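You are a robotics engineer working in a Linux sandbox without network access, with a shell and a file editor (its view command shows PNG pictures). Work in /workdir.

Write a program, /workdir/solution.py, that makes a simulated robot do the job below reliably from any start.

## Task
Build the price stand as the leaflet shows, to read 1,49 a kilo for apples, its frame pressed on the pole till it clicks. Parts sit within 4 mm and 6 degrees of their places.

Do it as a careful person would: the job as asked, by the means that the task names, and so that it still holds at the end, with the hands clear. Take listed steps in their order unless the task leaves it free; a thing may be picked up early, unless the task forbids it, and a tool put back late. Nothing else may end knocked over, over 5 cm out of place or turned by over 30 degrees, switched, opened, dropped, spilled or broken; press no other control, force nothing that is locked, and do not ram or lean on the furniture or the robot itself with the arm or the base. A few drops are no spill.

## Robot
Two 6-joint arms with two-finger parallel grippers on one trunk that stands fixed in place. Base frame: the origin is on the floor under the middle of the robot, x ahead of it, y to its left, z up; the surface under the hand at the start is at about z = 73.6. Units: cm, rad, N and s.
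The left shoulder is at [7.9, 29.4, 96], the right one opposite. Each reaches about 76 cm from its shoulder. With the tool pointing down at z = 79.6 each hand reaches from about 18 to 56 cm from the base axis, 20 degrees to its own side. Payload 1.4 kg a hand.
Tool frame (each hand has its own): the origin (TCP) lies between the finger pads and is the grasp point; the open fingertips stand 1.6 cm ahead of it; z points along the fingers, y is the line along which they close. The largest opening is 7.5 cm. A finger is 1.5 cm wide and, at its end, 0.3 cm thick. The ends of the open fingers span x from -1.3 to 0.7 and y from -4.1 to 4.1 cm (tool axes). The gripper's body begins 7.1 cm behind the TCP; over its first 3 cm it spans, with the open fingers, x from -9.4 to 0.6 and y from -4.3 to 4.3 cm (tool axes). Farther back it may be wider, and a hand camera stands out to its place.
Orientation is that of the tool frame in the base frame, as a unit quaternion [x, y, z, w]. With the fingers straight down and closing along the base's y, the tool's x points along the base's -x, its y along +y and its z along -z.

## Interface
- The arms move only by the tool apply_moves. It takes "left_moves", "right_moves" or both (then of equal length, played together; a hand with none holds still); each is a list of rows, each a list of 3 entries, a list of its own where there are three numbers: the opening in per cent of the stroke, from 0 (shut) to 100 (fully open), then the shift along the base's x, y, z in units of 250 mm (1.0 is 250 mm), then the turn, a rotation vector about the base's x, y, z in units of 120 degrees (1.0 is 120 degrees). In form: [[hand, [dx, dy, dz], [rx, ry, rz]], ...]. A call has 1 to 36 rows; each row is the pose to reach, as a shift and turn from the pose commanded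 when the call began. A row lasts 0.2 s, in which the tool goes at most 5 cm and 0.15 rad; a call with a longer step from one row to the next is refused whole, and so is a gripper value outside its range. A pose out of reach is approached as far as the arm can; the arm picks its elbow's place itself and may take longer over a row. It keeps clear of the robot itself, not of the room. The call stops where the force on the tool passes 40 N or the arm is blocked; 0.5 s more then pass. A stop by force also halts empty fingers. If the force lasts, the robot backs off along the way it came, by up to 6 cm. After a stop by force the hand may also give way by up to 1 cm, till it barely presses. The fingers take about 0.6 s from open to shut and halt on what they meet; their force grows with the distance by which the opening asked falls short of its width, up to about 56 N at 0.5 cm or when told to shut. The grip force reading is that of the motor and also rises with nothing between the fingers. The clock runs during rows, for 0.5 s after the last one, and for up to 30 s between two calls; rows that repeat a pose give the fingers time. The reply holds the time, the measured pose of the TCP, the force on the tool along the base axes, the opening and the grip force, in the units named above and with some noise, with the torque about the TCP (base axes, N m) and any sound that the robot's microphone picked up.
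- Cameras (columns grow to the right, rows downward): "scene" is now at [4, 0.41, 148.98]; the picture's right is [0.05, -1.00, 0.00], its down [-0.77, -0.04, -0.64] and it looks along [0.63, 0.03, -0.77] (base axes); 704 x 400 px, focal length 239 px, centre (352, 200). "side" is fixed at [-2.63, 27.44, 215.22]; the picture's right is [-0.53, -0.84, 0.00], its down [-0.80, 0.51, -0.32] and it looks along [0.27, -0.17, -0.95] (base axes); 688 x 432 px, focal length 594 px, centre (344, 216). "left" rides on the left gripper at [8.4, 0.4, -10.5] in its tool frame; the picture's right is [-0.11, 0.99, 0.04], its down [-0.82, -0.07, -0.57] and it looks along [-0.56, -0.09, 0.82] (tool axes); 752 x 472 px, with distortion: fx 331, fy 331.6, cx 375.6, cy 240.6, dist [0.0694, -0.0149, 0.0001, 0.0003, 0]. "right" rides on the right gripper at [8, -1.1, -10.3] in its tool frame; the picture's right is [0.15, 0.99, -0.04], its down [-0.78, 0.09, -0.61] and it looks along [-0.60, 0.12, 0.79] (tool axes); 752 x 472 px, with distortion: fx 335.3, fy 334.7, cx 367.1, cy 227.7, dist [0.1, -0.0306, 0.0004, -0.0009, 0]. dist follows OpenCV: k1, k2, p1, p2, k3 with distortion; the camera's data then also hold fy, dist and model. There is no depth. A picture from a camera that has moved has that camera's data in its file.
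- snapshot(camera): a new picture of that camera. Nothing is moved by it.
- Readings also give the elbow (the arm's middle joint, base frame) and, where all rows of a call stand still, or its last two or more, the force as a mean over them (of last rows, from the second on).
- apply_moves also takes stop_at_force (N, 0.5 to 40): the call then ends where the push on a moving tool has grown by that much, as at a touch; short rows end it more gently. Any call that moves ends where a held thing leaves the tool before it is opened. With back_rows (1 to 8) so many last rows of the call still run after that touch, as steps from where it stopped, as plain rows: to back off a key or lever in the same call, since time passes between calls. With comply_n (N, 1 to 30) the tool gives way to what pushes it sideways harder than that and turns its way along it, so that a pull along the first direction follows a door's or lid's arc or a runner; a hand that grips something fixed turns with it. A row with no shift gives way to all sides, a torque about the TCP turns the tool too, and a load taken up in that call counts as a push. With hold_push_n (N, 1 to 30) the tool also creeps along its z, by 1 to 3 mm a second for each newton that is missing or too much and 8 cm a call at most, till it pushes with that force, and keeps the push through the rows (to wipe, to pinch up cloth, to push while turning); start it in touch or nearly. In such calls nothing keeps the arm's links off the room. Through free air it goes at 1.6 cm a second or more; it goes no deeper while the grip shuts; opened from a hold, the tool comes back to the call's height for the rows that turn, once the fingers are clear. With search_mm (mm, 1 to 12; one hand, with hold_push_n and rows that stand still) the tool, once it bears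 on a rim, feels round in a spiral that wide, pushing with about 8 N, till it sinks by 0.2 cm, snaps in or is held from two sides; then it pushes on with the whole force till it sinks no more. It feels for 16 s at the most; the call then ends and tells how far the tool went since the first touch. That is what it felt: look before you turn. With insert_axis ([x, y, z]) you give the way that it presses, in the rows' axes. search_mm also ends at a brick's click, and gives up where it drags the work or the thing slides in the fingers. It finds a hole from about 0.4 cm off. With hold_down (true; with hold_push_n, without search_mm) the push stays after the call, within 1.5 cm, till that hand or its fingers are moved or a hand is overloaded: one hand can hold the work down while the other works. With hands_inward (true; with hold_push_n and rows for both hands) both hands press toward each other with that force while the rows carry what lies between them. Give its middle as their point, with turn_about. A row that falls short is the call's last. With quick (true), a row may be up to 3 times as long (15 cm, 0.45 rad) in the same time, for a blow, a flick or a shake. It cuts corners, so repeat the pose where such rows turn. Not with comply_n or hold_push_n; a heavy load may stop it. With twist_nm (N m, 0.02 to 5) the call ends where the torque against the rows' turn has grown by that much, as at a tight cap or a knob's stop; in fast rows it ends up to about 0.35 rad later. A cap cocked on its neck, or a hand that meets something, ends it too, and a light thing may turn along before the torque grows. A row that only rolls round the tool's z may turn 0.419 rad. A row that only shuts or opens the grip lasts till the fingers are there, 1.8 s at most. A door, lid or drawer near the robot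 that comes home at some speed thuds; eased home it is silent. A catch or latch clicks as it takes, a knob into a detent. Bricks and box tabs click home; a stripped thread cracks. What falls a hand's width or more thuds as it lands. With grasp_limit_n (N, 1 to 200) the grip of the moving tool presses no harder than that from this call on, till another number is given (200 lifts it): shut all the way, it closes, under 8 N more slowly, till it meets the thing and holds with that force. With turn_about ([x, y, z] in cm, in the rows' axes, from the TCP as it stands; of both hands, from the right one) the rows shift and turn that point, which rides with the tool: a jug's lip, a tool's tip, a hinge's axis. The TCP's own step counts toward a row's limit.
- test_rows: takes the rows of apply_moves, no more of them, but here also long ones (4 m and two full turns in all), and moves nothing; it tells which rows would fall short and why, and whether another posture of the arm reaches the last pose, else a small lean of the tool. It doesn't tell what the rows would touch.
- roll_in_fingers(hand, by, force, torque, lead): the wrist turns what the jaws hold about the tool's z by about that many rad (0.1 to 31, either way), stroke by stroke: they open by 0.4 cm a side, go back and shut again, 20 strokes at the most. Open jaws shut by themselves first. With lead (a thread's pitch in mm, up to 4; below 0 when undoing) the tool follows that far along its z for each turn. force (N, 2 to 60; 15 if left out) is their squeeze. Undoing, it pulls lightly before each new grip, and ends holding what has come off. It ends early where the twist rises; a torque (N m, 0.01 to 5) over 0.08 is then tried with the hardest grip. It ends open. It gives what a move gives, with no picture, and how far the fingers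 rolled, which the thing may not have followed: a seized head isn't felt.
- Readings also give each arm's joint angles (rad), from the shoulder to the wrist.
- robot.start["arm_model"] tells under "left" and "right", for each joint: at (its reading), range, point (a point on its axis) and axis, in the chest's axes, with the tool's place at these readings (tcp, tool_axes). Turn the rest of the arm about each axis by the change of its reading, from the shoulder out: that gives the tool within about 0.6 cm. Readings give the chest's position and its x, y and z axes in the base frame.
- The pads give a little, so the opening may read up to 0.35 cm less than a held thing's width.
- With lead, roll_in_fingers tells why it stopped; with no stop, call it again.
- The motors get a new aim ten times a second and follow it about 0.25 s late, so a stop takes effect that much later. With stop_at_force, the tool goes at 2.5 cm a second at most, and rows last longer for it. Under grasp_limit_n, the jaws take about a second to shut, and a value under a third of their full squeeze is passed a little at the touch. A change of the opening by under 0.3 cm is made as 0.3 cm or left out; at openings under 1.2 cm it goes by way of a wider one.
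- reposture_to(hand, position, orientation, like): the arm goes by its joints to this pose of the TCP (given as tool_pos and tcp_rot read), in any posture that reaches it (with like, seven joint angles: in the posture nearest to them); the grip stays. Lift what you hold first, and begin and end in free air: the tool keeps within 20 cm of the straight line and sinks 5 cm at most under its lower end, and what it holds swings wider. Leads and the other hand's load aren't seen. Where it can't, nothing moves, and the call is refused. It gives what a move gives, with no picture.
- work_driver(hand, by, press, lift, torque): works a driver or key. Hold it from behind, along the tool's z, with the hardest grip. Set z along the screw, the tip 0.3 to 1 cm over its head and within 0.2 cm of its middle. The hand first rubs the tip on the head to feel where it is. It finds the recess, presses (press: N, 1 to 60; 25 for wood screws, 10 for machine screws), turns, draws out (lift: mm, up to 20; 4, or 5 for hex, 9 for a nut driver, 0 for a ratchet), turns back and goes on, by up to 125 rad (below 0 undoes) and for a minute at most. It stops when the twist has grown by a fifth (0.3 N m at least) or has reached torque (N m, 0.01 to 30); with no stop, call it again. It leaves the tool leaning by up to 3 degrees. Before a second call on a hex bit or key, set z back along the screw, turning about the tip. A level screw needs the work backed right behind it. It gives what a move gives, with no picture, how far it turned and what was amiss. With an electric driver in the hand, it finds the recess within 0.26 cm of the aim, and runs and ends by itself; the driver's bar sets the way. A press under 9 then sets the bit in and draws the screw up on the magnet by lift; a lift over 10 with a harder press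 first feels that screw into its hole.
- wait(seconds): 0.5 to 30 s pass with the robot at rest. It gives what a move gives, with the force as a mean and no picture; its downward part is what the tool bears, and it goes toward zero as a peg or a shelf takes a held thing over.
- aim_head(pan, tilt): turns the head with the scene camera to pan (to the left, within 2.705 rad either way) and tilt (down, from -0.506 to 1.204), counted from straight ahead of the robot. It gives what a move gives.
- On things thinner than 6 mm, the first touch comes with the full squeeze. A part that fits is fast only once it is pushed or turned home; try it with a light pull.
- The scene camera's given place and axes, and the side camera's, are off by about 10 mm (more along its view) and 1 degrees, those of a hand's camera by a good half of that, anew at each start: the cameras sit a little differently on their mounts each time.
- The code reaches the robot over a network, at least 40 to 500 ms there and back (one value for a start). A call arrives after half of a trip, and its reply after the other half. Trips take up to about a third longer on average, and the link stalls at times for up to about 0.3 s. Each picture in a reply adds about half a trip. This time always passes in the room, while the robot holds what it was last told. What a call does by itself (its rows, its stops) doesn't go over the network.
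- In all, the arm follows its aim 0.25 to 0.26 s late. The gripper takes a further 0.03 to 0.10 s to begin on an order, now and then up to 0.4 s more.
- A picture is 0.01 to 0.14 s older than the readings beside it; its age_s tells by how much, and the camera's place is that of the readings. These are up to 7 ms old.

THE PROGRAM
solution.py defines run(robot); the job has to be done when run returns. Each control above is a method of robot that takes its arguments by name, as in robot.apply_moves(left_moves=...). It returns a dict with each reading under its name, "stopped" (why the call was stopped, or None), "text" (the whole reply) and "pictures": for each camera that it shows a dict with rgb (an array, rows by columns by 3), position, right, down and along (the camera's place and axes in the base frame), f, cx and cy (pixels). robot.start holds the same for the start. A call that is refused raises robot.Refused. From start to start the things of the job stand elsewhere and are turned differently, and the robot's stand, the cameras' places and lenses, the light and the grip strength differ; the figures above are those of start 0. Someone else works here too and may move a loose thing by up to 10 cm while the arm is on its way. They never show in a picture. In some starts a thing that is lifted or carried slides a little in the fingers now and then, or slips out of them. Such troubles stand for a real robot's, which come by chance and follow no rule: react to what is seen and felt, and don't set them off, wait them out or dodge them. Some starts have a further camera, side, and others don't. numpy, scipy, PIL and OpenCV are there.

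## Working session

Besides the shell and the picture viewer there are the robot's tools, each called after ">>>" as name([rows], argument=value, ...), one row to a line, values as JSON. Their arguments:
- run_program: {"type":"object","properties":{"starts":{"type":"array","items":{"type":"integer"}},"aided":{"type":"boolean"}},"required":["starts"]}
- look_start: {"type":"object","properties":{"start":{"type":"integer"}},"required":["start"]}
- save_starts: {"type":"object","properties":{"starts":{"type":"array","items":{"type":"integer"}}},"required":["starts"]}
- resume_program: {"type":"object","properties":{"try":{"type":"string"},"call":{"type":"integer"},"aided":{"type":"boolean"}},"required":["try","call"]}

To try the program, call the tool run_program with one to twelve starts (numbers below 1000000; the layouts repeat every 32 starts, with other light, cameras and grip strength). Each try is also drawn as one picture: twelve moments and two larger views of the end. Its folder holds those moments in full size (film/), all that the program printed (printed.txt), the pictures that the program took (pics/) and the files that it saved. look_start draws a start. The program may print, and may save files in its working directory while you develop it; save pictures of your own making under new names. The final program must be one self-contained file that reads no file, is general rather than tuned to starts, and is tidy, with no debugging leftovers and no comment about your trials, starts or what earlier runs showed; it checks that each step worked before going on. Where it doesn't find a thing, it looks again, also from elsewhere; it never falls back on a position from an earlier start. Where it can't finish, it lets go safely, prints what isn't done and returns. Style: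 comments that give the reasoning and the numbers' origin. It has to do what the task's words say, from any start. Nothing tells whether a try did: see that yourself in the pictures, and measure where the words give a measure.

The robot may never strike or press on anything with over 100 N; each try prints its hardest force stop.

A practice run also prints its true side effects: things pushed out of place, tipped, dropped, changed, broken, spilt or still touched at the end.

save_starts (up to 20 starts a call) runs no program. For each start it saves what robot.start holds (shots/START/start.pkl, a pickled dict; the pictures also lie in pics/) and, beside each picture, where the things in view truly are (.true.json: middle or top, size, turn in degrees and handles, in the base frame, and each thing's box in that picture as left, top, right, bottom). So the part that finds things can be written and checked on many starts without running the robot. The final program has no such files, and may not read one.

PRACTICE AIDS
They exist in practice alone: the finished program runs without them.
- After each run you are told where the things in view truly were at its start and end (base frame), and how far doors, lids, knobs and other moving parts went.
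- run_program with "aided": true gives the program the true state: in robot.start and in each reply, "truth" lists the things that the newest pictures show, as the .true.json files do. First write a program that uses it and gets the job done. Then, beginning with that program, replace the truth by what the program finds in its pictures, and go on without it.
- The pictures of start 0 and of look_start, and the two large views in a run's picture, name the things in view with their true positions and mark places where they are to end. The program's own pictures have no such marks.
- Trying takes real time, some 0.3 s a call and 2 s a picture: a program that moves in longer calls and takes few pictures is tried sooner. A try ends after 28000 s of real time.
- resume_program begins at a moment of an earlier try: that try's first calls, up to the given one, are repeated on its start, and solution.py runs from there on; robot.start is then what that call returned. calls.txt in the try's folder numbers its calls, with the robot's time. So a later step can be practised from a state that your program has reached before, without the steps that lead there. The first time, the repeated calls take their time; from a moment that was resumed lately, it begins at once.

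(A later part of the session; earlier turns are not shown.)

```bash
cd /workdir && cat src/g_hands.py
```

```text
# ------------------------------------------------------------------ grasping

class Grasps:
    """All the ways to hold a kind of part, as arrays: the tool's pose in the
    part's axes, a lean that the part is given first, the width between the pads,
    the opening to come with, the side to come from in the tool's axes, whether the
    fingertips go down to the ground, and a cost."""

    def __init__(self, world, kind):
        # The wide card can turn between the pads. So it is held near its middle and
        # with the middle of the pads, which is 0.5 cm beside the TCP.
        rows, card = [], kind == "card"

        def add(points, axes, pitches, width, cost, depth=0.0, leans=(np.eye(4),), spare=2.6, plumb=False, low=False):
            for point, roll, pitch in itertools.product(points, (0, np.pi), rad(pitches)):
                tool = world.at(*point) @ axes @ rz(roll) @ ry(pitch) @ shift(0.5 * card, 0, -depth)
                for lean in leans:
                    opening = min(width * world.scale + spare + 2 * norm(apply(lean, point) - point), STROKE)
                    rows.append((tool, lean, width * world.scale, opening, apply(ry(-pitch * plumb), -UP), low,
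                                 cost + pitch ** 2 + 0.1 * abs(point[0]) * card))

        across, behind, before = rz(np.pi / 2) @ DOWN, rx(np.pi / 2) @ rz(np.pi / 2), rx(-np.pi / 2) @ rz(np.pi / 2)
        if kind == "foot":
            for axes in (DOWN, across):
                add([(0, 0, 2.3)], axes, range(-50, 51, 10), 2.594, 0, depth=0.6)
        if kind == "pole":
            for axes in (DOWN, across):
                add([(0, 0, 5.8)], axes, range(-90, 91, 15), 1.4, 0, leans=rz(rad(range(-12, 13, 6))))
                # If it stands free close to the card, with the hand tilted away from that.
                add([(0, 0, 6)], axes, range(-60, 61, 10), 1.4, 1.5, depth=0.7, spare=1.5,
                    leans=[turn(tilt * axes[:3, 0] + yaw * UP, 6 * UP) for tilt, yaw in zip(*grid(*[rad([-14, 0, 14])] * 2))])
            for axes in QUARTERS @ behind:      # with the very tips, if it lies
                add([(0, 0, 1.5), (0, 0, 4.5), (0, 0, 6)], axes, range(-45, 46, 15), 1.4, 5, depth=1, spare=1.8, low=True)
        if kind == "frame":
            # By its faces over the socket, to mount it; across its height or by
            # the socket, to lift it off the table.
            add([(0, -0.07, 5.3)], DOWN, range(-20, 21, 10), 2.02, 0)
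            for y, cost in ((1.0, 1), (1.4, 2)):
                add([(x, y, 4.7) for x in (-7, -5.5, 5.5, 7)], rx(np.pi / 2), range(-50, 51, 10), 5.4, cost, spare=1.7)
            add([(0, 0.1, 0.9)], behind, range(-60, 61, 10), 2.18, 4, depth=1.1, plumb=True)
            add([(0, 0.45, 0.7), (0, 0.4, 0.2)], behind, range(-54, 55, 3), 2.18, 5, depth=1.1, plumb=True,
                leans=ry(rad([-12, 0, 12])))
            add([(0, -0.2, 0.8)], before, range(-60, 61, 10), 2.18, 4, depth=1.1, plumb=True)
        if kind == "tile":
            add([(0, 0, 5.0)], DOWN, range(-40, 41, 10), 0.4, 0, depth=0.6, leans=rx(rad([-6, 0, 6])))
            add([(0, 0, 5.0)], across, range(-50, 51, 10), 4.0, 4, depth=0.8, spare=1.8)
            # If it has fallen: by its faces from the side, or flat by its edges.
            add([(0, 0, 1.5)], DOWN, (-110, -90, -70, 70, 90, 110), 0.4, 4, depth=1.5)
            for axes in (behind, before):
                add([(0, 0, 1.5), (0, 0, 2.7)], axes, range(-30, 31, 10), 4.0, 6, depth=1.5, spare=1.4, low=True)
                add([(x, 0, 2.9) for x in (-1.2, 0, 1.2)], axes @ rz(np.pi / 2), range(-30, 31, 10), 5.8, 7,
                    depth=1.5, spare=1.4, low=True)
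        if card:
            # By its top or a side; and by its bottom, on its way from one hand to the other and back.
            tilts = rx(rad(range(-8, 9, 4)))
            add([(x, 0, 10.5) for x in (-7.5, -4, 0, 4, 7.5)], DOWN, range(-90, 91, 15), 0.4, 0, leans=tilts)
            add([(-7.5, 0, 8), (7.5, 0, 8)], DOWN, (-90, -75, -60, 60, 75, 90), 0.4, 1, leans=tilts)
            add([(x, 0, 1.5) for x in (-6, 0, 6)], np.eye(4), range(-60, 61, 30), 0.4, 1)
            # If it stands square to an outstretched arm, it is turned a little together with its board.
            tilts, yaws = grid(rad([-6, 0, 6]), rad([-15, -8, 8, 15]))
            add([(0, 0, 10.5)], DOWN, (-60, -45, 45, 60), 0.4, 0.5, leans=rz(yaws) @ rx(tilts), spare=4.5)
        self.tool, self.lean, self.width, self.opening, self.away, self.low, self.cost = map(np.array, zip(*rows))
        self.cost = self.cost + 20 * apart(self.lean, np.eye(4))[1]
        self.lift = LIFT[kind] + 2.5 * self.low
        self.play = 1.3 * card      # two hands on the card see it edge-on, and so not how far apart they are

    def back(self, distance=6):
        """The shifts to where the tool waits; at 6 cm its fingertips are 3 cm or
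        more from the part."""
        return pose(p=distance * self.away)

    def lifts(self, part):
        """The ways up for a part at that pose: along itself, if it stands in a holder."""
        return self.lift[:, None] * (UP if lying(part) else (part @ self.lean)[:, :3, 2])


# How far a part is lifted to get clear, and how far above its seat it may be let go.
LIFT = {"foot": 4, "pole": 3.5, "frame": 3, "tile": 4, "card": 5.5}
DROP = {"foot": 0, "pole": 0, "frame": 0, "tile": 2, "card": 0}
HOVER = shift(0, 0, 2.5)    # a part before its way in: more than the readings may be off
BACK = shift(0, 0, -5)      # the tool after it has let go
# How well the open hand has to sit: along the pads it matters little.
SNUG = vec(0.3, 0.1, 0.2, 0.02, 0.04, 0.02)
WEIGHT = {"foot": 10.5, "frame": 1.6, "card": 1.0}     # N, as the arms feel it; the rest weighs next to nothing
HANDOVER = 4                # cost of changing hands
MEETING = (26, -14, 94), (48, 14, 110)      # corners of the space in which that is done


class Hands(Survey):
    """Picking parts up and passing them from hand to hand."""

    def pick_costs(self, arm, name, grasps):
        """The cost of taking a part with each grasp. Open or shut, the fingers may
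        meet nothing else, save that the tips of a low grasp touch the ground."""
        part, giver = self.place(name), self.holder(name)
        tools = part @ grasps.lean @ grasps.tool
        ways = [tools, tools @ grasps.back(3), tools @ grasps.back()] + [pose(p=grasps.lifts(part)) @ tools] * (not giver)
        strains = [self.strain(arm, shift(0, 0, 0.8 * grasps.low) @ way, grasps.opening, alone=not giver) for way in ways]
        fingers = np.hstack([arm.hand(tools, width)[:, 7:] for width in (grasps.opening, grasps.width)])
        fingers[..., 2] = np.maximum(fingers[..., 2].T, fingers[..., 2].min(1) + 0.8 * grasps.low).T
        free = self.world.room(fingers, without=[name]) > 0
        if giver:
            free &= self.leeway(giver, inv(giver.in_hand), giver.width, grasps) > 0.2
        risk = 60 * self.askew(name, part @ grasps.lean)
        for other in filter(self.world.wobbly, set(self.world.poses) - {name}):
            gap = self.world.room(np.hstack([arm.hand(way, grasps.opening) for way in ways]), only=[other])
            risk += 3 * np.maximum(2.5 - gap, 0) ** 2
        return np.where(free, grasps.cost + np.max(strains, axis=0) + risk, np.inf)

    def askew(self, name, poses):
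        """How far these poses of a part are from safe ones. Held askew in its holder,
        it would wedge and take the plate up with it: a flat part at a tilt of about 7
        degrees, the pole at a turn of 11."""
        world = self.world
        if lying(world.poses[name]) or world.wobbly(name) or self.holder(name):
            return 0
        if name == "pole":
            return np.maximum(np.min([apart(M, poses)[1] for M in world.poses["board"] @ QUARTERS], axis=0) - rad(5), 0)
        return np.maximum(np.arcsin(norm(poses[:, :2, 2], axis=1)) - rad(6.5), 0)

    def put_costs(self, arm, name, tools, widths, goals):
        """The cost of putting a part down with each grasp, for each goal. A tile is
        only firm enough for that when held from its top."""
        before, costs = self.place(name), []
        saved, arm.held, arm.other.held = (arm.held, arm.other.held), None, None
        for goal in goals:
            self.world.move(name, goal @ self.world.at(0, 0, DROP[kind_of(name)]))
            low, high = self.world.poses[name] @ tools, goal @ HOVER @ JOINTS[name].poses(self.world.scale)[0] @ tools
            costs.append(np.max([self.strain(arm, way, widths + 1.4) for way in (high, low, low @ BACK)], axis=0))
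            # The way in needs slack too, for its overshoots and for the readings' errors.
            costs[-1] += 3 * np.clip(1.5 - np.minimum(arm.joints(high)[1], arm.joints(low)[1]), 0, 2) ** 2
            if name == "frame":
                # The push that clicks aims 5 cm lower and 3 cm nearer, and the robot refuses an aim in its own body.
                costs[-1] -= 3 * np.minimum(self.world.room(arm.hand(shift(-3, 0, -5) @ low, widths), self.world.poses), 0)
        arm.held, arm.other.held = saved
        self.world.move(name, before)
        return np.where((kind_of(name) == "tile") & (tools[:, 2, 2] > -0.57), np.inf, costs)

    def leeway(self, giver, grasp, width, grasps):
        """The gap between a hand that holds a part and the other one, for each of
        the latter's grasps: as that comes, as both hold, and as the first lets go."""
        gaps = []
        for ours, theirs in ((width, grasps.opening), (width, grasps.width), (min(width + 2.5, STROKE), grasps.width)):
            a, b = giver.hand(grasp, ours), giver.other.hand(grasps.tool, theirs)
            gaps += [gap_between(a, b) - grasps.play, gap_between(a[:7], b[:, :7]) - 3.5]
        return np.where(grasps.lean[:, :3, :3].trace(0, 1, 2) == 3, np.min(gaps, axis=0), 0)

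    def onward_costs(self, name, grasps, goals, relay=False):
        """For each arm and grasp, the cost of putting the part at a goal or, with
        `relay`, of holding it while the other hand takes a grasp that can."""
        puts = {arm: self.put_costs(arm, name, grasps.tool, grasps.width, goals).min(0) for arm in self.arms}
        costs = dict(puts)
        for arm in self.arms * relay:
            theirs = puts[arm.other] + grasps.cost + 2 * HANDOVER
            for j in np.argsort(theirs)[:12]:
                apart_enough = self.leeway(arm.other, grasps.tool[j], grasps.width[j], grasps) > 0.7
                costs[arm] = np.minimum(costs[arm], np.where(apart_enough, theirs[j], np.inf))
        return costs

    def meeting(self, giver, name, grasp, width, grasps, costs):
        """Joint angles at which the giver can hold a part out, in the air between
        the arms, so that the other hand gets it by a grasp of low cost. Poses are
        drawn at random, and then ever more closely round the best ones."""
        taker, load, gap = giver.other, self.world.balls(name, inv(grasp)), self.leeway(giver, grasp, width, grasps)
        costs = np.where(gap > 0.5, costs + grasps.cost, np.inf)
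        if np.isinf(costs.min()):
            return None
        j = self.rng.choice(np.flatnonzero(costs < costs.min() + 5), 3000)
        turns, spots = Rotation.from_quat(self.rng.normal(size=(3000, 4))), self.rng.uniform(*MEETING, (3000, 3))
        for spread in (0.3, 0.2, 0.1, 0):
            parts = pose(turns.as_matrix(), spots)
            takes = parts @ grasps.tool[j]
            (q, _, theirs, waiting), slacks = zip(giver.joints(parts @ grasp), giver.joints(parts @ grasp @ BACK),
                                                  taker.joints(takes), taker.joints(takes @ grasps.back()[j]))
            a, b = giver.balls(q, 6, load[::4]), taker.balls(theirs, STROKE)[:, :16]
            ease = np.min([np.min(slacks, axis=0) - 2, 3 * gap[j], 3 * arm_gap(a[:, :16], b) - 1], axis=0)
            best = np.argsort(-ease)[:200]
            rooms = [self.room(arm, angles[best], STROKE, [name], True) for arm, angles in ((giver, q), (taker, theirs), (taker, waiting))]
            rooms += [self.world.room(a[best], [name]) - 1, arm_gap(a[best], taker.balls(waiting[best], STROKE)[:, :16]) + 1]
            ease = np.minimum(ease[best], 3 * np.min(rooms, axis=0) - 4.5)
            best = best[np.argsort(costs[j[best]] + 8 / np.maximum(ease, 0.1) - 99 * np.minimum(ease, 0))[:30]]
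            j, noise = np.repeat(j[best], 20), self.rng.normal(0, spread, (2, 600, 3))
            turns = Rotation.from_rotvec(noise[0]) * turns[np.repeat(best, 20)]
            spots = np.clip(spots[np.repeat(best, 20)] + 15 * noise[1], *MEETING)
        return q[best[0]] if ease.max() > 0 else None

    def plan(self, name, grasps, goals, relay=False, tries=80):
        """The best way to take a part as (cost, arm, number of the grasp), or None."""
        puts = self.onward_costs(name, grasps, goals)
        onward = self.onward_costs(name, grasps, goals, relay) if relay else puts
        giver, options = self.holder(name), []
        for arm in self.arms:
            if arm is not giver:
                picks, theirs = self.pick_costs(arm, name, grasps), onward[arm.other]
                picks += 0.2 * norm(arm.joints(self.place(name) @ grasps.tool @ grasps.back())[0] - arm.q, axis=1)
                options += [(cost, arm, i, None) for i, cost in enumerate(picks + (onward if giver else puts)[arm])]
                if not giver:
                    options += [(cost, arm, i, theirs) for i, cost in enumerate(picks + HANDOVER + theirs.min())]
        for n, (cost, arm, i, theirs) in enumerate(sorted(options, key=lambda option: option[0])):
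            if np.isinf(cost):
                break
            if theirs is None or n < tries and self.meeting(arm, name, grasps.tool[i], grasps.width[i], grasps, theirs) is not None:
                return cost, arm, i
        return None

    def fetch(self, name, goals):
        """Gets a part into a hand that can put it at one of the goals."""
        grasps = Grasps(self.world, kind_of(name))

        def choose():
            for relay, self.daring in itertools.product((False, True), (0, 0.5, 1)):
                plan = self.plan(name, grasps, goals, relay)
                if plan:
                    return plan[1:]
            raise Trouble(f"no hand can reach the {name}")

        arm = self.holder(name) or self.take(name, grasps, choose)
        for passes in range(2):
            holds = np.array([inv(arm.in_hand)] + [arm.grasp] * passes)
            if np.isfinite(self.put_costs(arm, name, holds, vec(arm.width), goals).min()):
                break
            for relay in (False, True):
                theirs = self.onward_costs(name, grasps, goals, relay)[arm.other]
                q = self.meeting(arm, name, inv(arm.in_hand), arm.width, grasps, theirs)
                if q is not None:
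                    break
            else:
                raise Trouble(f"the {name} can't change hands")
            self.park(arm.other)
            self.go(arm, q)
            self.look([arm], [name], [name])
            arm = self.take(name, grasps, choose)
        self.park(arm.other)
        return arm

    def take(self, name, grasps, choose):
        """Grasps a part by sight and gets it clear of what held it. The grasp is
        chosen anew after the first look, which shows what the arm can truly reach."""
        marks, giver = self.world.company(name), self.holder(name)
        if marks == [name] and not giver and name not in WEIGHT:    # too small to show alone where the camera is
            marks += [n for plate in PLATES for n in self.world.family(plate)]
        for _ in range(4):
            arm, i = choose()
            grasp, eyes = grasps.lean[i] @ grasps.tool[i], [arm, giver] if giver else [arm]
            arm.opening, far, near = grasps.opening[i], grasp @ grasps.back()[i], grasp @ grasps.back(3.5)[i]
            distance, angle = apart(arm.tool, self.place(name) @ far)
            if distance < 3 and angle < 0.25 and arm.doubt < 0.25:
                break
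            if not giver:
                self.park(arm.other)
            self.reach(arm, self.place(name) @ far)
            self.look(eyes, marks, [name])
        arm.line(self.place(name) @ far, self.place(name) @ near)
        self.look(eyes, marks, [name])
        arm.settle(self.place(name) @ near, 2 * SNUG)
        low = grasps.low[i] and not giver       # then the hand is aimed from 1 cm over the ground
        arm.line(shift(0, 0, low) @ self.place(name) @ grasp, step=0.7)
        self.look(eyes, marks, [name])
        arm.settle(shift(0, 0, low) @ self.place(name) @ grasp, SNUG)
        part, way_up = self.place(name) @ grasps.lean[i], grasps.lifts(self.place(name))[i]
        if low:
            arm.trace([self.place(name) @ grasp], 0.3)
            arm.press(3)
        arm.grip(0)
        if not max(grasps.width[i] - 0.55, 0.03) < arm.width < grasps.width[i] + 0.35:
            arm.grip(grasps.opening[i])
            raise Trouble(f"the fingers didn't close on the {name} as they should")
        if name == "card" and "board" in marks:
            self.world.move("board", self.world.level(part @ inv(self.place(name)) @ self.place("board")))
        arm.held, arm.grasp, arm.in_hand = name, grasps.tool[i], inv(arm.tool) @ part
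        arm.in_hand, arm.heard, arm.firm, arm.setbacks = arm.squared(), "", arm.width, 0
        self.world.rests[name], arm.load = (arm.side, GRIPPED, None), WEIGHT.get(name, 0) * self.world.scale ** 3
        if giver:
            self.release(giver, 2.5)
            self.look([arm], [name], [name])
        else:
            self.lift(arm, marks, way_up)
        return arm

    def lift(self, arm, marks, way):
        """Lifts a grasped part. If it doesn't come up alone, it is set down again.
        A plate's weight holds the soft arm back by 1.3 to 2 cm, its own friction
        seldom by over 0.8."""
        name, before, ground = arm.held, arm.tool, self.lowest(arm.held)
        others = [n for n in marks if n != name]
        arm.trace([shift(*way) @ before], 0.6)
        short = way[2] - (arm.tool - before)[2, 3]
        share = self.sees([arm], [name] + others, [name]) or len(others) and self.sees([arm], others)
        if short > 1.5 or share < (SURE if short > 0.8 else FOUND):
            arm.trace([before], 0.6)
            self.world.settle(name, self.place(name))
            self.release(arm, 2)
            raise Trouble(f"the {name} didn't come up as it should")
        slid = ground + way[2] - self.lowest(name)
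        if slid > 0.7:
            arm.line(shift(*min(slid, 3) * unit(way)) @ arm.tool, step=0.6)
        if kind_of(name) == "tile" and lying(self.place(name)):     # only now is its top plain to see
            self.figure({arm.side: arm.view}, arm.side, name)
            change = inv(arm.tool @ arm.in_hand) @ self.world.poses[name]
            arm.in_hand, arm.grasp = arm.in_hand @ change, inv(change) @ arm.grasp

    def release(self, arm, by):
        """Opens the fingers by so much and draws the hand back."""
        arm.load = 0
        arm.grip(0)     # takes the strain off the joints first, or the hand would jump
        arm.held = None
        arm.grip(arm.width + by)
        arm.line(arm.tool @ BACK, step=0.8)
```

```bash
cd /workdir && cat src/d_world.py; cat dev/replay.py
```

```text
# ---------------------------------------------------------------- the things
# Boxes (x0, x1, y0, y1, z0, z1, rounding), measured by fitting them to close
# pictures. All parts share one scale, which is found at each start. A part's
# origin is the middle of its bottom; its front looks along -y.

def block(x, y, z0, z1, rounding=0.03, at=(0, 0)):
    return [[at[0] - x, at[0] + x, at[1] - y, at[1] + y, z0, z1, rounding]]


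def ring(outer, inner, z0, z1, at=(0, 0)):
    (X, Y), (x, y) = outer, inner
    return [b for s in (-1, 1) for b in block((X - x) / 2, Y, z0, z1, at=(at[0] + s * (X + x) / 2, at[1]))
            + block(x, (Y - y) / 2, z0, z1, at=(at[0], at[1] + s * (Y + y) / 2))]


def frame_boxes():
    """Socket, floor, back wall, middle wall, front lip, then the posts."""
    boxes = [[-9.45, 9.45, *b] for b in ([-1.08, 1.1, 2, 2.75], [0.65, 0.94, 2.75, 7.4],
                                         [-0.26, 0.16, 2.75, 6.63], [-1.08, -0.77, 2.75, 3.3])]
    for x in (-4.6, 0, 4.6):
        boxes += [[x - 0.245, x + 0.245, -0.77, -0.26, 2.75, 5.82], [x - 0.55, x + 0.55, -1.08, -0.77, 3.3, 5.82]]
    for s in (-1, 1):
        boxes += [[*sorted([s * 9.45, s * inner]), *b] for inner, b in (
            (9.05, [0.16, 0.65, 2.75, 7.4]), (9.0, [-0.77, -0.26, 2.75, 5.82]), (8.65, [-1.08, -0.77, 3.3, 5.82]))]
    return ring((1.09, 1.09), (0.535, 0.535), 0, 2) + [b + [0.04] for b in boxes]


SLOTS = [(x, y) for y in (-4, 4) for x in (-7.2, 0, 7.2)]
POLE_HOLDER, CARD_HOLDER, PEG = (11.3, 0), (-3, 4.25), (-3, -3.57)
PLATES = ("foot", "board", "rack")
BOXES = {
    "foot": block(6.5, 6.5, 0, 0.8, 0.37) + ring((1.297, 1.297), (0.735, 0.735), 0.8, 3.19),
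    "pole": block(0.7, 0.7, 0, 7, 0.05) + block(0.5, 0.5, 7, 8.6, 0.1),
    "frame": frame_boxes(),
    "tile": block(2, 0.2, 0, 5.8),
    "card": block(9, 0.2, 0, 12.5),
    "board": block(13.5, 6, 0, 1, 0.17) + ring((9.75, 0.78), (9.25, 0.3), 1, 3.35, CARD_HOLDER)
    + ring((1.6, 1.6), (0.85, 0.85), 1, 3, POLE_HOLDER) + block(0.5, 0.5, 1, 2.6, at=PEG),
    "rack": block(10.5, 6, 0, 1, 0.18) + [b for at in SLOTS for b in ring((2.65, 0.77), (2.18, 0.32), 1, 2.8, at)],
    "leaflet": block(21, 0.2, 0, 28) + [[-20.1, 20.1, -0.25, 0, z - 0.05, z + 0.05, 0] for z in (0.9, 12.9, 25)]
    + [[x - 0.05, x + 0.05, -0.25, 0, 0.9, 25, 0] for x in np.linspace(-20.1, 20.1, 5)],     # its printed lines
}
# Fewer and fuller boxes, for keeping clear.
HULLS = {
    **BOXES,
    "foot": BOXES["foot"][:1] + block(1.3, 1.3, 0.8, 3.2),
    "frame": block(1.09, 1.09, 0, 2) + block(9.45, 1.09, 2, 5.82) + block(9.45, 0.6, 5.82, 7.4, at=(0, 0.34)),
    "board": BOXES["board"][:1] + BOXES["board"][-1:] + block(9.75, 0.78, 1, 3.35, at=CARD_HOLDER)
    + block(1.6, 1.6, 1, 3, at=POLE_HOLDER),
    "rack": BOXES["rack"][:1] + [b for at in SLOTS for b in block(2.65, 0.77, 1, 2.8, at=at)],
    "leaflet": block(21.5, 7, 0, 28.5, at=(0, 6.3)),
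}
# The robot's own platform, the mast of its head and the feet of its arms.
TRUNK = [[-12, 16.7, -45, 45, 60, 89.5], [-9, 3, -5, 5, 89, 160], [2, 10, 26, 34, 89, 97], [2, 10, -34, -26, 89, 97]]


class Joint:
    """Where a part belongs: its seat on its parent, that deep under the rim.

    The fits have half a millimetre of play, less than the arms can hit. So a part
    finds the opening by touch, on a `way` of x, y, height over the rim, share of
    the tilt about its corner, and yaw. The way overshoots by some millimetres,
    which the soft arm takes up."""

    def __init__(self, parent, seat, depth, way, corner=0, tilt=(0, 0)):
        self.parent, self.seat, self.depth = parent, seat, depth
        self.way, self.corner, self.tilt = way, vec(corner, 0, 0), vec(*tilt, 0)

    def poses(self, scale):
        """The way as poses in the seat's axes."""
        return [shift(x, y, z + self.depth * scale) @ turn(share * self.tilt + yaw * UP, scale * self.corner)
                for x, y, z, share, yaw in self.way]


def pocket(x):
    """A tile comes tilted and off to one side, slides down along the middle wall
    till its low corner is in, is drawn sideways against the post and set upright."""
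    return Joint("frame", (x, -0.515, 2.75), 3.07, corner=-2, tilt=(0.04, -0.2), way=[
        (0.75, -0.3, 1.3, 1, -0.04), (0.75, -0.3, -0.15, 1, -0.04), (0.75, 0.6, -0.25, 1, -0.04),
        (0.6, 0.6, -0.65, 1, -0.04), (-0.7, 0.6, -0.7, 1, -0.04), (-0.7, 0.6, -0.65, 0.65, 0.04),
        (-0.4, 0.4, -1.2, 0, 0.02), (0, 0.1, -1.6, 0, 0)])


# A square peg rubs round on the rim, ever wider and harder, till it drops in.
SPIRAL = [(0, 0, 0.6, 0, 0), (0, 0, -0.25, 0, 0),
          *[(r * np.cos(15 * np.pi * r), r * np.sin(15 * np.pi * r), -0.1 - r, 0, 0) for r in np.linspace(0.2, 0.6, 19)],
          (0, 0, -0.7, 0, 0), (0, 0, -1.2, 0, 0)]
# In the leaflet's order.
JOINTS = {
    "foot": Joint("table", (0, 0, 0), 0, [(0, 0, 1.5, 0, 0)]),
    "pole": Joint("foot", (0, 0, 0.8), 2.39, SPIRAL),
    "frame": Joint("pole", (0, 0, 7), 1.6, SPIRAL),
    "tile one": pocket(-6.9), "tile four": pocket(-2.3), "tile nine": pocket(2.3), "tile kilo": pocket(6.9),
    # The card comes up against the tiles' backs, then slides down along the back wall.
    "card": Joint("frame", (0, 0.405, 2.75), 4.65, corner=9, tilt=(0, 0.085), way=[
        (-0.8, 0.15, 1.8, 1, 0), (-0.8, 0.15, -0.2, 1, 0), (-0.8, -0.8, -0.3, 1, 0), (-0.8, -0.8, -0.9, 1, 0),
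        (-0.8, 0.6, -0.95, 1, 0), (-0.8, 0.6, -1.4, 1, 0), (0.7, 0.5, -1.45, 1, 0), (0.5, 0.7, -1.7, 0, -0.02),
        (-0.4, 0.7, -1.9, 0, 0.02), (0, 0.2, -2.5, 0, 0)]),
}


def kind_of(name):
    return name.split()[0]


def lying(M):
    return M[2, 2] < 0.9


class World:
    """Where the things are believed to be, and the room that they leave."""

    def __init__(self, scale, table, poses=(), rests=()):
        self.scale, self.table = scale, table
        self.shapes = {kind: Shape(boxes, self.size(kind)) for kind, boxes in BOXES.items()}
        self.poses = dict(poses)
        self.rests = dict(rests)    # name: (what it rests on, how loosely, its seat there if it has one)

    def size(self, name):
        return 1 if name == "leaflet" else self.scale

    def shape(self, name):
        return self.shapes[kind_of(name)]

    def at(self, x, y, z):
        """A shift given in the parts' nominal measures."""
        return shift(x * self.scale, y * self.scale, z * self.scale)

    def level(self, M):
        """The nearest pose that stands flat on the table."""
        return shift(*M[:2, 3], self.table) @ rz(yaw_of(M))

    def hull(self, name):
        return np.array(HULLS[kind_of(name)])[:, :6] * self.size(name)

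    def middle(self, name):
        return apply(self.poses[name], self.shape(name).middle)

    def over(self, name, points):
        """Which of the points are over a thing's plate."""
        return np.all(abs(apply(inv(self.poses[name]), points)[..., :2]) < self.hull(name)[0, [1, 3]], axis=-1)

    def ground(self, points):
        """The height of the table, or of the plate, under each point."""
        return self.table + sum(self.over(n, points) * self.hull(n)[0, 5] for n in PLATES if n in self.poses)

    def move(self, name, M):
        """Puts a thing elsewhere, with all that rests on it."""
        for other, (parent, _, _) in self.rests.items():
            if parent == name and other in self.poses:
                self.move(other, M @ inv(self.poses[name]) @ self.poses[other])
        self.poses[name] = M

    def update(self, poses):
        for name in sorted(poses, key=lambda n: -len(self.family(n))):
            self.move(name, poses[name])

    def settle(self, name, M):
        """Notes a thing as resting loosely where it was found."""
        self.move(name, M)
        if name in PLATES or name == "leaflet":
            self.rests[name] = ("table", ON_TABLE if name in PLATES else LYING, None)
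            return
        plate = next((n for n in PLATES if n in self.poses and self.over(n, self.middle(name))), "table")
        self.rests[name] = (plate, LYING if lying(M) else STANDING, None)

    def wobbly(self, name):
        """Whether a part stands outside the holders, where a touch topples it."""
        return self.rests[name][1] is STANDING and not any(
            norm(self.poses[name][:3, 3] - apply(self.poses[plate], self.scale * vec(*spot, 1))) < 0.7
            for plate, spot in HOLDERS.values())

    def family(self, name):
        """A thing and all that rests on it."""
        return [name] + [n for other, rest in self.rests.items() if rest[0] == name for n in self.family(other)]

    def company(self, name):
        """All that rests, directly or not, on the same thing as this one."""
        parent = self.rests[name][0]
        return self.company(parent) if parent in self.poses else self.family(name)

    def balls(self, name, M=np.eye(4), radius=0.2):
        """Small balls along the edges of a thing's hull."""
        points = []
        for box in self.hull(name):
            lo, hi = box[0::2] + radius, np.maximum(box[1::2] - radius, box[0::2] + radius)
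            axes = [np.linspace(a, b, int(np.ceil((b - a) / 2.5 - 0.1)) + 1) for a, b in zip(lo, hi)]
            points += list(np.transpose(grid(*axes)))
        return placed(M, np.c_[points, np.full(len(points), radius)])

    def hidden(self, eye, points, without, more=()):
        """Which of the points the things, or more (shape, pose, margin), hide from an eye."""
        hiders = [*more] + [(self.shape(n), M, 0) for n, M in self.poses.items() if n not in without]
        return np.any([shape.hides(apply(inv(M), eye), apply(inv(M), points), m) for shape, M, m in hiders], axis=0)

    def room(self, balls, without=(), only=None):
        """The least gap between the balls and the things, for each set of balls."""
        names = [n for n in only or self.poses if n not in without]
        boxes = [(self.poses[n], box) for n in names for box in self.hull(n)]
        gap = np.full(balls.shape[:-1], 9.0)
        if only is None:
            boxes += [(np.eye(4), np.array(box)) for box in TRUNK]
            gap = np.minimum(gap, balls[..., 2] - balls[..., 3] - self.table)
        points, radii, gap = balls[..., :3].reshape(-1, 3), balls[..., 3].ravel(), gap.ravel()
        for M, box in boxes:
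            beyond = np.abs(apply(inv(M @ shift(*(box[0::2] + box[1::2]) / 2)), points)) - (box[1::2] - box[0::2]) / 2
            outside = np.maximum(beyond, 0)
            gap = np.minimum(gap, np.sqrt(np.einsum("ij,ij->i", outside, outside)) - radii)
        return gap.reshape(balls.shape[:-1]).min(-1)


def gap_between(a, b):
    """The least gap between two sets of balls."""
    squares = (np.sum(a[..., :3] ** 2, -1)[..., :, None] + np.sum(b[..., :3] ** 2, -1)[..., None, :]
               - 2 * a[..., :3] @ np.swapaxes(b[..., :3], -1, -2))
    return (np.sqrt(np.maximum(squares, 0)) - a[..., :, None, 3] - b[..., None, :, 3]).min((-1, -2))


def arm_gap(a, b):
    """The room between two arms' balls. The robot itself halts when links or
    hand bodies come within 4 cm of each other."""
    return np.minimum(gap_between(a, b), gap_between(a[..., :16, :], b[..., :16, :]) - 3.5)


def find_route(start, goal, room, rng):
    """Corners of a way in joint space on which `room` stays at 2 cm, or near the
    ends at what it is there. Corners are drawn round the two ends and between
    them, mostly with the shoulder drawn back, which lifts the hand."""
    reach = vec(40, 40, 35, 25, 20, 12)     # cm that a rad of each joint moves the hand
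    ends = np.minimum(room(np.array([start, goal])) - 0.25, 2)

    def length(a, b):
        return norm((b - a) * reach, axis=-1)

    def free(a, b):
        for step in (12, 1.5):
            path = np.linspace(a, b, int(length(a, b) / step) + 3)[1:-1]
            need = np.minimum(ends[0] + 0.1 * length(start, path), ends[1] + 0.1 * length(path, goal))
            if np.any(room(path) < np.minimum(need, 2)):
                return False
        return True

    if free(start, goal):
        return [goal]
    middles = start + rng.choice([0, 0, 0.25, 0.5, 0.75, 1, 1], (1000, 1)) * (goal - start)
    spread = rng.uniform(0.2, 1.6, (1000, 1)) * (rng.normal(size=(1000, 6)) * [0.25, 0.2, 0.3, 0.3, 0.25, 0.3]
                                                 - [0, 0.3, 0, 0, 0, 0])
    corners = np.clip(middles + spread, LOWEST + 0.1, HIGHEST - 0.1)
    corners = corners[room(corners) > 2.5]
    trees = [[start]], [[goal]]
    for corner in sorted(corners, key=lambda q: length(start, q) + length(q, goal))[::2]:
        ways = []
        for tree in trees:
            nearest = sorted(tree[1:], key=lambda way: length(way[-1], corner) + 10 * len(way))[:1]
            way = next((way + [corner] for way in tree[:1] + nearest if free(way[-1], corner)), None)
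            if way:
                tree.append(way)
                ways.append(way)
        if len(ways) == 2:
            return ways[0][1:] + ways[1][-2::-1]
    return None
# offline replay of recorded looks
import glob,json,pickle,sys,time,os
for _f in sorted(glob.glob('/workdir/src/*.py')): exec(compile(open(_f).read(),_f,'exec'))
exec(open('/workdir/dev/harness.py').read());Rig.look=_look
def looks(run):
    d=glob.glob(f'/workdir/runs/{run}*')[0];out={};fh=open(d+'/looks.pkl','rb')
    files=sorted((f for f in glob.glob(d+'/pics/*.png') if not f.split('/')[-1].startswith('000_')),key=lambda f:int(f.split('/')[-1].split('_')[0]))
    calls=[int(l.split()[0]) for l in open(d+'/calls.txt') if 'snapshot' in l];pic=dict(zip(calls[::-1],files[::-1]))
    while True:
        try: r=pickle.load(fh)
        except EOFError: break
        out[r[0]+len(r[2])]=(*r,pic)
    return out
class Player:
    Refused=Exception;start={}
    def __init__(s,n,pic): s.n=n;s.pic=pic
    def snapshot(s,camera):
        s.n+=1;f=s.pic[s.n];assert camera in f.split('/')[-1],(camera,f);p=json.load(open(f[:-3]+'json'));p['rgb']=cv2.imread(f)[...,::-1]
        return dict(pictures={camera:p})
def state(rec):
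    n,b,sides,names,focus,kw,pic=rec;g=load(Job,Player(n,pic),b)
    return g,[getattr(g,s) for s in sides],names,focus
def again(rec):
    g,arms,names,focus=state(rec)
    try: g.look(arms,names,focus,**rec[5])
    except Trouble as e: print('TROUBLE',e)
    return g
```

```bash
cd /workdir && cat src/e_rig.py
```

```text
# ------------------------------------------------------- moving and looking
# How loosely a thing rests: standard deviations of three shifts and three turns.

ON_TABLE = (0.4, 0.4, 0.03, 0.003, 0.003, 0.03)
STANDING = (0.15, 0.15, 0.02, 0.04, 0.02, 0.04)
LYING = (0.4, 0.4, 0.4, 0.05, 0.05, 0.05)
# Between the pads, in the tool's axes: a part can only slide and turn along them.
GRIPPED = (0.3, 0.04, 0.3, 0.012, 0.06, 0.012)
HEAD_READING = vec(1, 1, 1.5, 0.02, 0.02, 0.02)
TABLE = 73.9    # the nominal height; the robot may stand 1 cm higher or lower
# Shares of matching edge points. A right fit gives 0.6 to 0.9, clutter about 0.2,
# and a fit that has slipped by one edge up to 0.45.
SURE, FOUND = 0.62, 0.48
# The finger's outline that faces the hand camera: x, thickness behind the pad, z.
FINGER_LINE = np.array([[0.92, 1.99, -5.08], [0.76, 0.62, -1.4], [0.55, 0.26, 1.53], [0.55, 0, 1.53],
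                        [-0.53, 0, 1.57], [-1.8, 0, 0.15], [-4.14, 0, -3.5]])
HAND_CORNERS = np.transpose(grid([-9.4, 0.8], [-6.2, 6.2], [-10, -6.6]))
# Swung outward, the arms hide nothing of the table from the head.
PARKED = {"left": vec(0.85, 0, 1.6, 1.2, 0, 0), "right": vec(-0.85, 0, 1.6, 1.2, 0, 0)}


class Rig:
    """Both arms, the cameras and what they have found out about the things."""

    def __init__(self, robot):
        self.robot = robot
        self.left, self.right = self.arms = Arm(robot, "left"), Arm(robot, "right")
        self.left.other, self.right.other = self.right, self.left
        self.rng = np.random.default_rng(0)
        self.world = World(1.0, TABLE)
        self.daring = 0     # how much of the spare in the arms' balls is given up
        self.head, self.head_error = None, np.eye(4)    # its camera as read, and the true one in those axes
        self.brink = vec(30, 0)     # the table's near edge; a cautious guess till it is seen

    def inland(self, points):
        """How far a set of points stays on the table, from its near edge."""
        return (points[..., 0] - self.brink[0] - self.brink[1] * points[..., 1]).min(-1)

    def holder(self, name):
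        return next((arm for arm in self.arms if arm.held == name), None)

    def place(self, name):
        """A thing's pose; a held one goes with its hand."""
        for arm in self.arms:
            if arm.held:
                self.world.move(arm.held, arm.tool @ arm.in_hand)
        return self.world.poses.get(name)

    def lowest(self, name):
        return placed(self.place(name), self.world.balls(name))[:, 2].min()

    def room(self, arm, q, width=None, without=(), alone=False):
        """The least gap round the arm at these joint angles, with what it holds
        or else with an empty hand of that width. `alone` leaves the other arm out."""
        self.place(None)
        if width is None:
            # A heavy part sways and sags, so it gets a millimetre more for each newton.
            load = self.world.balls(arm.held, arm.in_hand) + [0, 0, 0, 0.15 * arm.load] if arm.held else ()
            balls, without = arm.balls(q, max(arm.width, arm.opening), load), (arm.held, *without)
        else:
            balls = arm.balls(q, width)
        balls[..., :14, 3] -= self.daring
        gap = self.world.room(balls, without)
        for upper_arm in (balls[..., :2, :], placed(shift(*SHOULDER[arm.side]), SHOULDER_BALL)):
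            gap = np.minimum(gap, gap_between(upper_arm, balls[..., 9:, :]) + 1)
        if not alone:
            other = arm.other
            gap = np.minimum(gap, arm_gap(balls, other.balls(other.q, other.width)))
        return gap

    def strain(self, arm, tools, widths, alone=True):
        """The cost of each tool pose: it grows as slack and room run out."""
        q, slack = arm.joints(tools)
        cost, near = np.full(slack.shape, np.inf), slack > -0.3 * self.daring
        if near.any():
            room = self.room(arm, q[near], np.broadcast_to(widths, slack.shape)[near], alone=alone)
            cost[near] = np.where(room > 0.1, 2 / (0.5 + slack[near]) + 0.4 / np.maximum(room, 0.1), np.inf)
        return cost

    def go(self, arm, goal):
        """Takes an arm to these joint angles on a free way."""
        route = find_route(arm.q, goal, lambda q: self.room(arm, q), self.rng)
        if route is None:
            raise Trouble(f"no free way for the {arm.side} arm")
        arm.travel(route)

    def reach(self, arm, tool):
        """Takes a tool to a pose on a free way."""
        goal, slack = arm.joints(tool)
        if slack < -0.8:
            raise Trouble(f"the {arm.side} hand can't reach that far")
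        self.go(arm, goal)

    def park(self, arm):
        if np.abs(arm.q - PARKED[arm.side]).max() > 0.2:
            self.go(arm, PARKED[arm.side])

    def hiders(self, arm, own):
        """The arm's parts as (shape, pose, margin), for its own camera or another."""
        fingers = [Solid(piece * [1, s, 1]) for piece in finger_corners(arm.width) for s in (1, -1)]
        parts = [(finger, arm.tool, 0.07 if own else 0.25) for finger in fingers] + [(Solid(HAND_CORNERS), arm.tool, 0.2)]
        return parts if own else parts + [(Balls(arm.balls(arm.q, arm.width)[:16]), np.eye(4), 0.3)]

    def face(self, arm, points, merit, distances, without=(), busy=None):
        """Takes the hand's camera to where it sees the points, if it can. `merit`
        rates the directions from the points to the camera. The other arm is left
        room to go on to the joint angles `busy`."""
        middle, other = np.mean(points, axis=0), arm.other
        azimuth, elevation, distance = grid(np.arange(24) * np.pi / 12, rad([8, 20, 32, 45, 60, 75]), distances)
        eyes = shift(*middle) @ rz(azimuth) @ ry(-elevation) @ shift(distance, 0, 0) @ ry(-np.pi / 2)
        # The fingers fill one half of the picture, so aim 17 degrees off its middle.
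        tools = eyes[:, None] @ rz(np.arange(12) * np.pi / 6) @ rx(-0.29) @ inv(arm.mount)
        q, slack = arm.joints(tools)
        self.place(None)
        hiders, score = self.hiders(other, False), np.full(slack.shape, -np.inf)
        for i in np.flatnonzero(slack.max(1) > 1):
            eye = eyes[i, :3, 3]
            score[i] = merit(unit(eye - middle)) - 2 * self.world.hidden(eye, points, without, hiders).mean() - 0.01 * distance[i]
        x, y, z = np.moveaxis(apply(inv(tools @ arm.mount), points), -1, 0)
        score -= 2 * np.mean((abs(x) > z) | (y < -0.62 * z) | (y > 0.05 * z), axis=-1)    # out of the free half
        score = np.where(slack > 1, score - 0.05 * norm(q - arm.q, axis=-1), -np.inf).ravel()
        q = q.reshape(-1, 6)[np.argsort(-score)[:np.isfinite(score).sum()]]
        q = q[arm_gap(arm.balls(q, arm.width), other.balls(other.q if busy is None else busy, STROKE)) > 3]
        for goal in q[self.room(arm, q) > 3][:12:2] if len(q) else ():
            route = find_route(arm.q, goal, lambda q: self.room(arm, q), self.rng)
            if route:
                arm.travel(route)
                return True
        return False

    def calibrate(self, arm):
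        """The camera's given place in the hand is about 0.5 cm off. Its own
        fingers show the true one, which is what grasping needs. Of two pictures
        with different backgrounds, the one that matches better is taken."""
        line, results = FINGER_LINE + [0, arm.width / 2, 0], []
        mounts = arm.given_mount @ shift(*grid(*[np.arange(-1.8, 1.81, 0.12)] * 2, np.arange(-3.2, 3.21, 0.16)))
        for view in (View(self.robot.start["pictures"][arm.side]), arm.snapshot()):
            fit = Fit()
            fit.add_view("camera", view, arm.given_mount)
            fit.tie("base", "camera", (0.4, 0.4, 0.7, 0.01, 0.01, 0.01))
            fit.add_body("fingers", Outline([line, line * [1, -1, 1]]), np.eye(4), on="base")
            likeliest = np.argsort(-fit.rate("fingers", arm.given_mount @ inv(mounts)))[:40:4]
            best_of(fit, [{"camera": M} for M in mounts[likeliest]], (8, 4, 2))
            results.append((fit.quality()[0], fit.poses["camera"]))
        quality, arm.mount = max(results, key=lambda result: result[0])
        self.note("calibrated", [r[0] for r in results], twist(inv(results[0][1]) @ results[1][1]))
        if quality < SURE:      # one finger alone gives 0.5
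            raise Trouble(f"the {arm.side} camera doesn't show its fingers")

    def scene(self, names, views, without=(), margin=0.3):
        """A fit of the cameras and the named things, tied as they rest. The other
        things only hide."""
        world, fit = self.world, Fit()
        self.place(None)
        fit.views = views
        if "scene" in views:
            fit.poses["scene"] = self.head @ self.head_error
            fit.tie("base", "scene", HEAD_READING, self.head)
        for arm in self.arms:
            fit.poses[arm.side] = arm.camera
            fit.tie("base", arm.side, arm.doubt * READING, at=inv(arm.mount))
            for own, seen_by in ((True, arm), (False, arm.other)):
                for shape, M, spare in self.hiders(arm, own):
                    fit.add_block(shape, M, spare, arm.side, [seen_by.side])
        for name, M in world.poses.items():
            if name in names:
                fit.add_body(name, world.shape(name), M)
            elif name not in without:
                fit.add_block(world.shape(name), M, margin)
        for name in names:
            parent, sigma, seat = world.rests[name]
            arm = next((arm for arm in self.arms if arm.side == parent), None)
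            if arm:
                fit.tie(parent, name, GRIPPED, inv(arm.mount) @ arm.squared(), at=inv(arm.in_hand))
            elif parent in names:
                fit.tie(parent, name, sigma, seat)
            else:
                fit.tie("base", name, sigma, world.level(world.poses[name]) if sigma is ON_TABLE else None)
        return fit

    def locate(self, fit, arms, more):
        """Finds the hands' cameras one after the other, by the resting things in
        their own pictures. A held part is left out of the onlooker's picture till
        the end, where it tells that part's direction well but not its distance."""
        views, fit.views, bodies = fit.views, {}, dict(fit.bodies)
        marks = [name for name in bodies if not self.holder(name)]
        for name in set(bodies) - set(marks):
            fit.add_body(name, self.world.shape(name), fit.poses[name], views=[self.holder(name).side])

        def moved(changes):
            return [{n: change @ fit.poses[n] for n in (v, arm.held) if n in fit.poses} for change in changes]

        for arm in sorted(arms, key=lambda arm: bool(arm.held)):
            v, doubt = arm.side, arm.doubt + more
            fit.views[v] = views[v]
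            if marks:
                found = [fit.poses[v]] + search(fit, v, marks, doubt, self.rng, int(2 + 5 * doubt))
                best_of(fit, moved(found @ inv(fit.poses[v])), (7, 4, 3), marks, v)
        fit.bodies = bodies
        if arm.held in bodies and len(arms) == 2 and doubt > 0.5:
            middle, eye = apply(fit.poses[arm.held], self.world.shape(arm.held).middle), fit.poses[arm.other.side]
            changes = [eye @ inv(M) for M in search(fit, arm.other.side, [arm.held], doubt, self.rng, 1 if marks else 16)]
            changes += [shift(*spot - middle + depth * unit(spot - eye[:3, 3])) for depth in np.linspace(-1.8, 1.8, 7)
                        for spot in [middle] + [apply(change, middle) for change in changes[:1]]]
            # Two hands on the card both see it edge-on, and then the readings are the better guide.
            best_of(fit, moved(changes), (6, 3), bodies, trust=0.012 if list(bodies) == ["card"] else 0.003)

    def fitted(self, views, names, focus, more):
        """One fit of the hands' pictures, and the share of its worst match."""
        fit = self.scene(names, views)
        self.locate(fit, [getattr(self, side) for side in views], more)
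        fit.solve((5, 3, 2))
        for name in focus:
            best_of(fit, [{}] + [{name: M} for M in self.alternatives(fit, name, 3, 1 + more)], (3, 2), [name])
        # A part that shows few points, some of them faint, gets the benefit of the doubt.
        shares = [(share * count + 15 * SURE) / (count + 15) for share, count in map(fit.quality, focus) if count > 10]
        shares += [share for share, count in (fit.quality(view=v) for v in views) if count > 20]
        return float(min(shares, default=0)), fit

    def slips(self, arm, views, names):
        """The likeliest other poses of a part between the pads: slid by up to 3.6 cm,
        and turned by up to 52 degrees. The card's only show to the onlooker, and a
        hand alone can only tell how far the pole has sunk."""
        if len(views) == 1:
            return arm.in_hand @ shift(0, 0, -np.linspace(0.8, 2.4, 5))
        fit, located = self.scene(names, views), self.fitted(views, [n for n in names if n != arm.held], (), 0.8)[1]
        fit.poses.update(located.poses)
        fit.views = {v: view for v, view in views.items() if (v, arm.held) != (arm.side, "card")}
        tool, found = fit.poses[arm.side] @ inv(arm.mount), []
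        x, z, angles = grid(*[np.linspace(-3.6, 3.6, 49)] * 2, rad(range(-7, 8)))
        for angle in rad(range(-45, 46, 15)):
            fit.poses[arm.held], poses = tool @ ry(angle) @ arm.in_hand, shift(x, 0, z) @ ry(angle + angles) @ arm.in_hand
            rates = fit.rate(arm.held, tool @ poses)
            for _ in range(4):
                i = np.argmax(rates)
                found.append((rates[i], poses[i]))
                rates[np.hypot(x - x[i], z - z[i]) < 0.7] = 0
        return [M for _, M in sorted(found, key=lambda option: -option[0])[:6]]

    def look(self, arms, names, focus=()):
        """Fits new pictures from these hands and learns from them where the
        tools and the named things are. Those in focus may have slid a little.
        Each of them has to match, and so has each picture as a whole; if that
        isn't sure, the search is made again more widely. A held part that still
        matches badly, though in plain view, may have slipped between the pads. And from
        afar, the lying frame looked much the same with its socket on the other side."""
        views, results = {arm.side: arm.snapshot() for arm in arms}, []
        held, in_hand = arms[0].held, arms[0].in_hand
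        for more in (0, 0.8):
            results.append(self.fitted(views, names, focus, more))
            if results[-1][0] > SURE:
                break
        plain = held in focus and (held == "pole" or held in ("frame", "card") and len(arms) == 2)
        if plain and all(fit.quality(held)[0] < SURE for _, fit in results):
            for arms[0].in_hand in self.slips(arms[0], views, names):
                share, fit = self.fitted(views, names, focus, 0.4)
                # An unlikely pose has to match better.
                results.append((min(share, fit.quality(held)[0] - (SURE - FOUND)), fit))
            arms[0].in_hand = in_hand
        if "frame" in focus and self.world.rests["frame"][1] is LYING and arms[0].doubt > 0.6:
            before = self.world.poses["frame"]
            self.world.move("frame", before @ turn([0, np.pi, 0], 4.7 * self.world.scale * UP))
            share, fit = self.fitted(views, names, focus, 0.4)
            results.append((share - 0.05, fit))
            self.world.move("frame", before)
        share, fit = max(results, key=lambda result: result[0])
        self.last, self.shares = fit, [round(float(r[0]), 2) for r in results]
        if share < FOUND:
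            raise Trouble(f"the {' and the '.join(focus or names)} can't be seen where expected")
        for arm in self.arms:
            arm.seen_at(fit.poses[arm.side], arm in arms and (len(arms) == 2 or names != [arm.held]))
            if arm.held in names:
                arm.in_hand = inv(arm.tool) @ fit.poses[arm.held]
        self.world.update({name: fit.poses[name] for name in names})
        return share

    def sees(self, arms, names, focus=()):
        """A look that tells how well it matched, and 0 if it didn't."""
        try:
            return self.look(arms, names, focus)
        except Trouble:
            return 0

    def alternatives(self, fit, name, count, spread=1):
        """Other likely poses of a thing within the play of its rest. Thin parts
        have pairs of close edges, between which a local fit can slip."""
        _, _, _, weight = next(tie for tie in fit.ties if tie[1] == name)
        steps = self.rng.normal(size=(1500, 6)) * self.rng.uniform(0.3, 2.5 * spread, (1500, 1)) @ np.linalg.inv(weight).T
        poses = fit.poses[name] @ pose(Rotation.from_rotvec(steps[:, 3:]).as_matrix(), steps[:, :3])
        corners = self.world.balls(name)[:, :3]
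        chosen = [fit.poses[name]]
        for M in poses[np.argsort(-fit.rate(name, poses))[:60]]:
            if len(chosen) <= count and norm(apply(np.array(chosen), corners) - apply(M, corners), axis=2).max(1).min() > 0.3:
                chosen.append(M)
        return chosen[1:]
```

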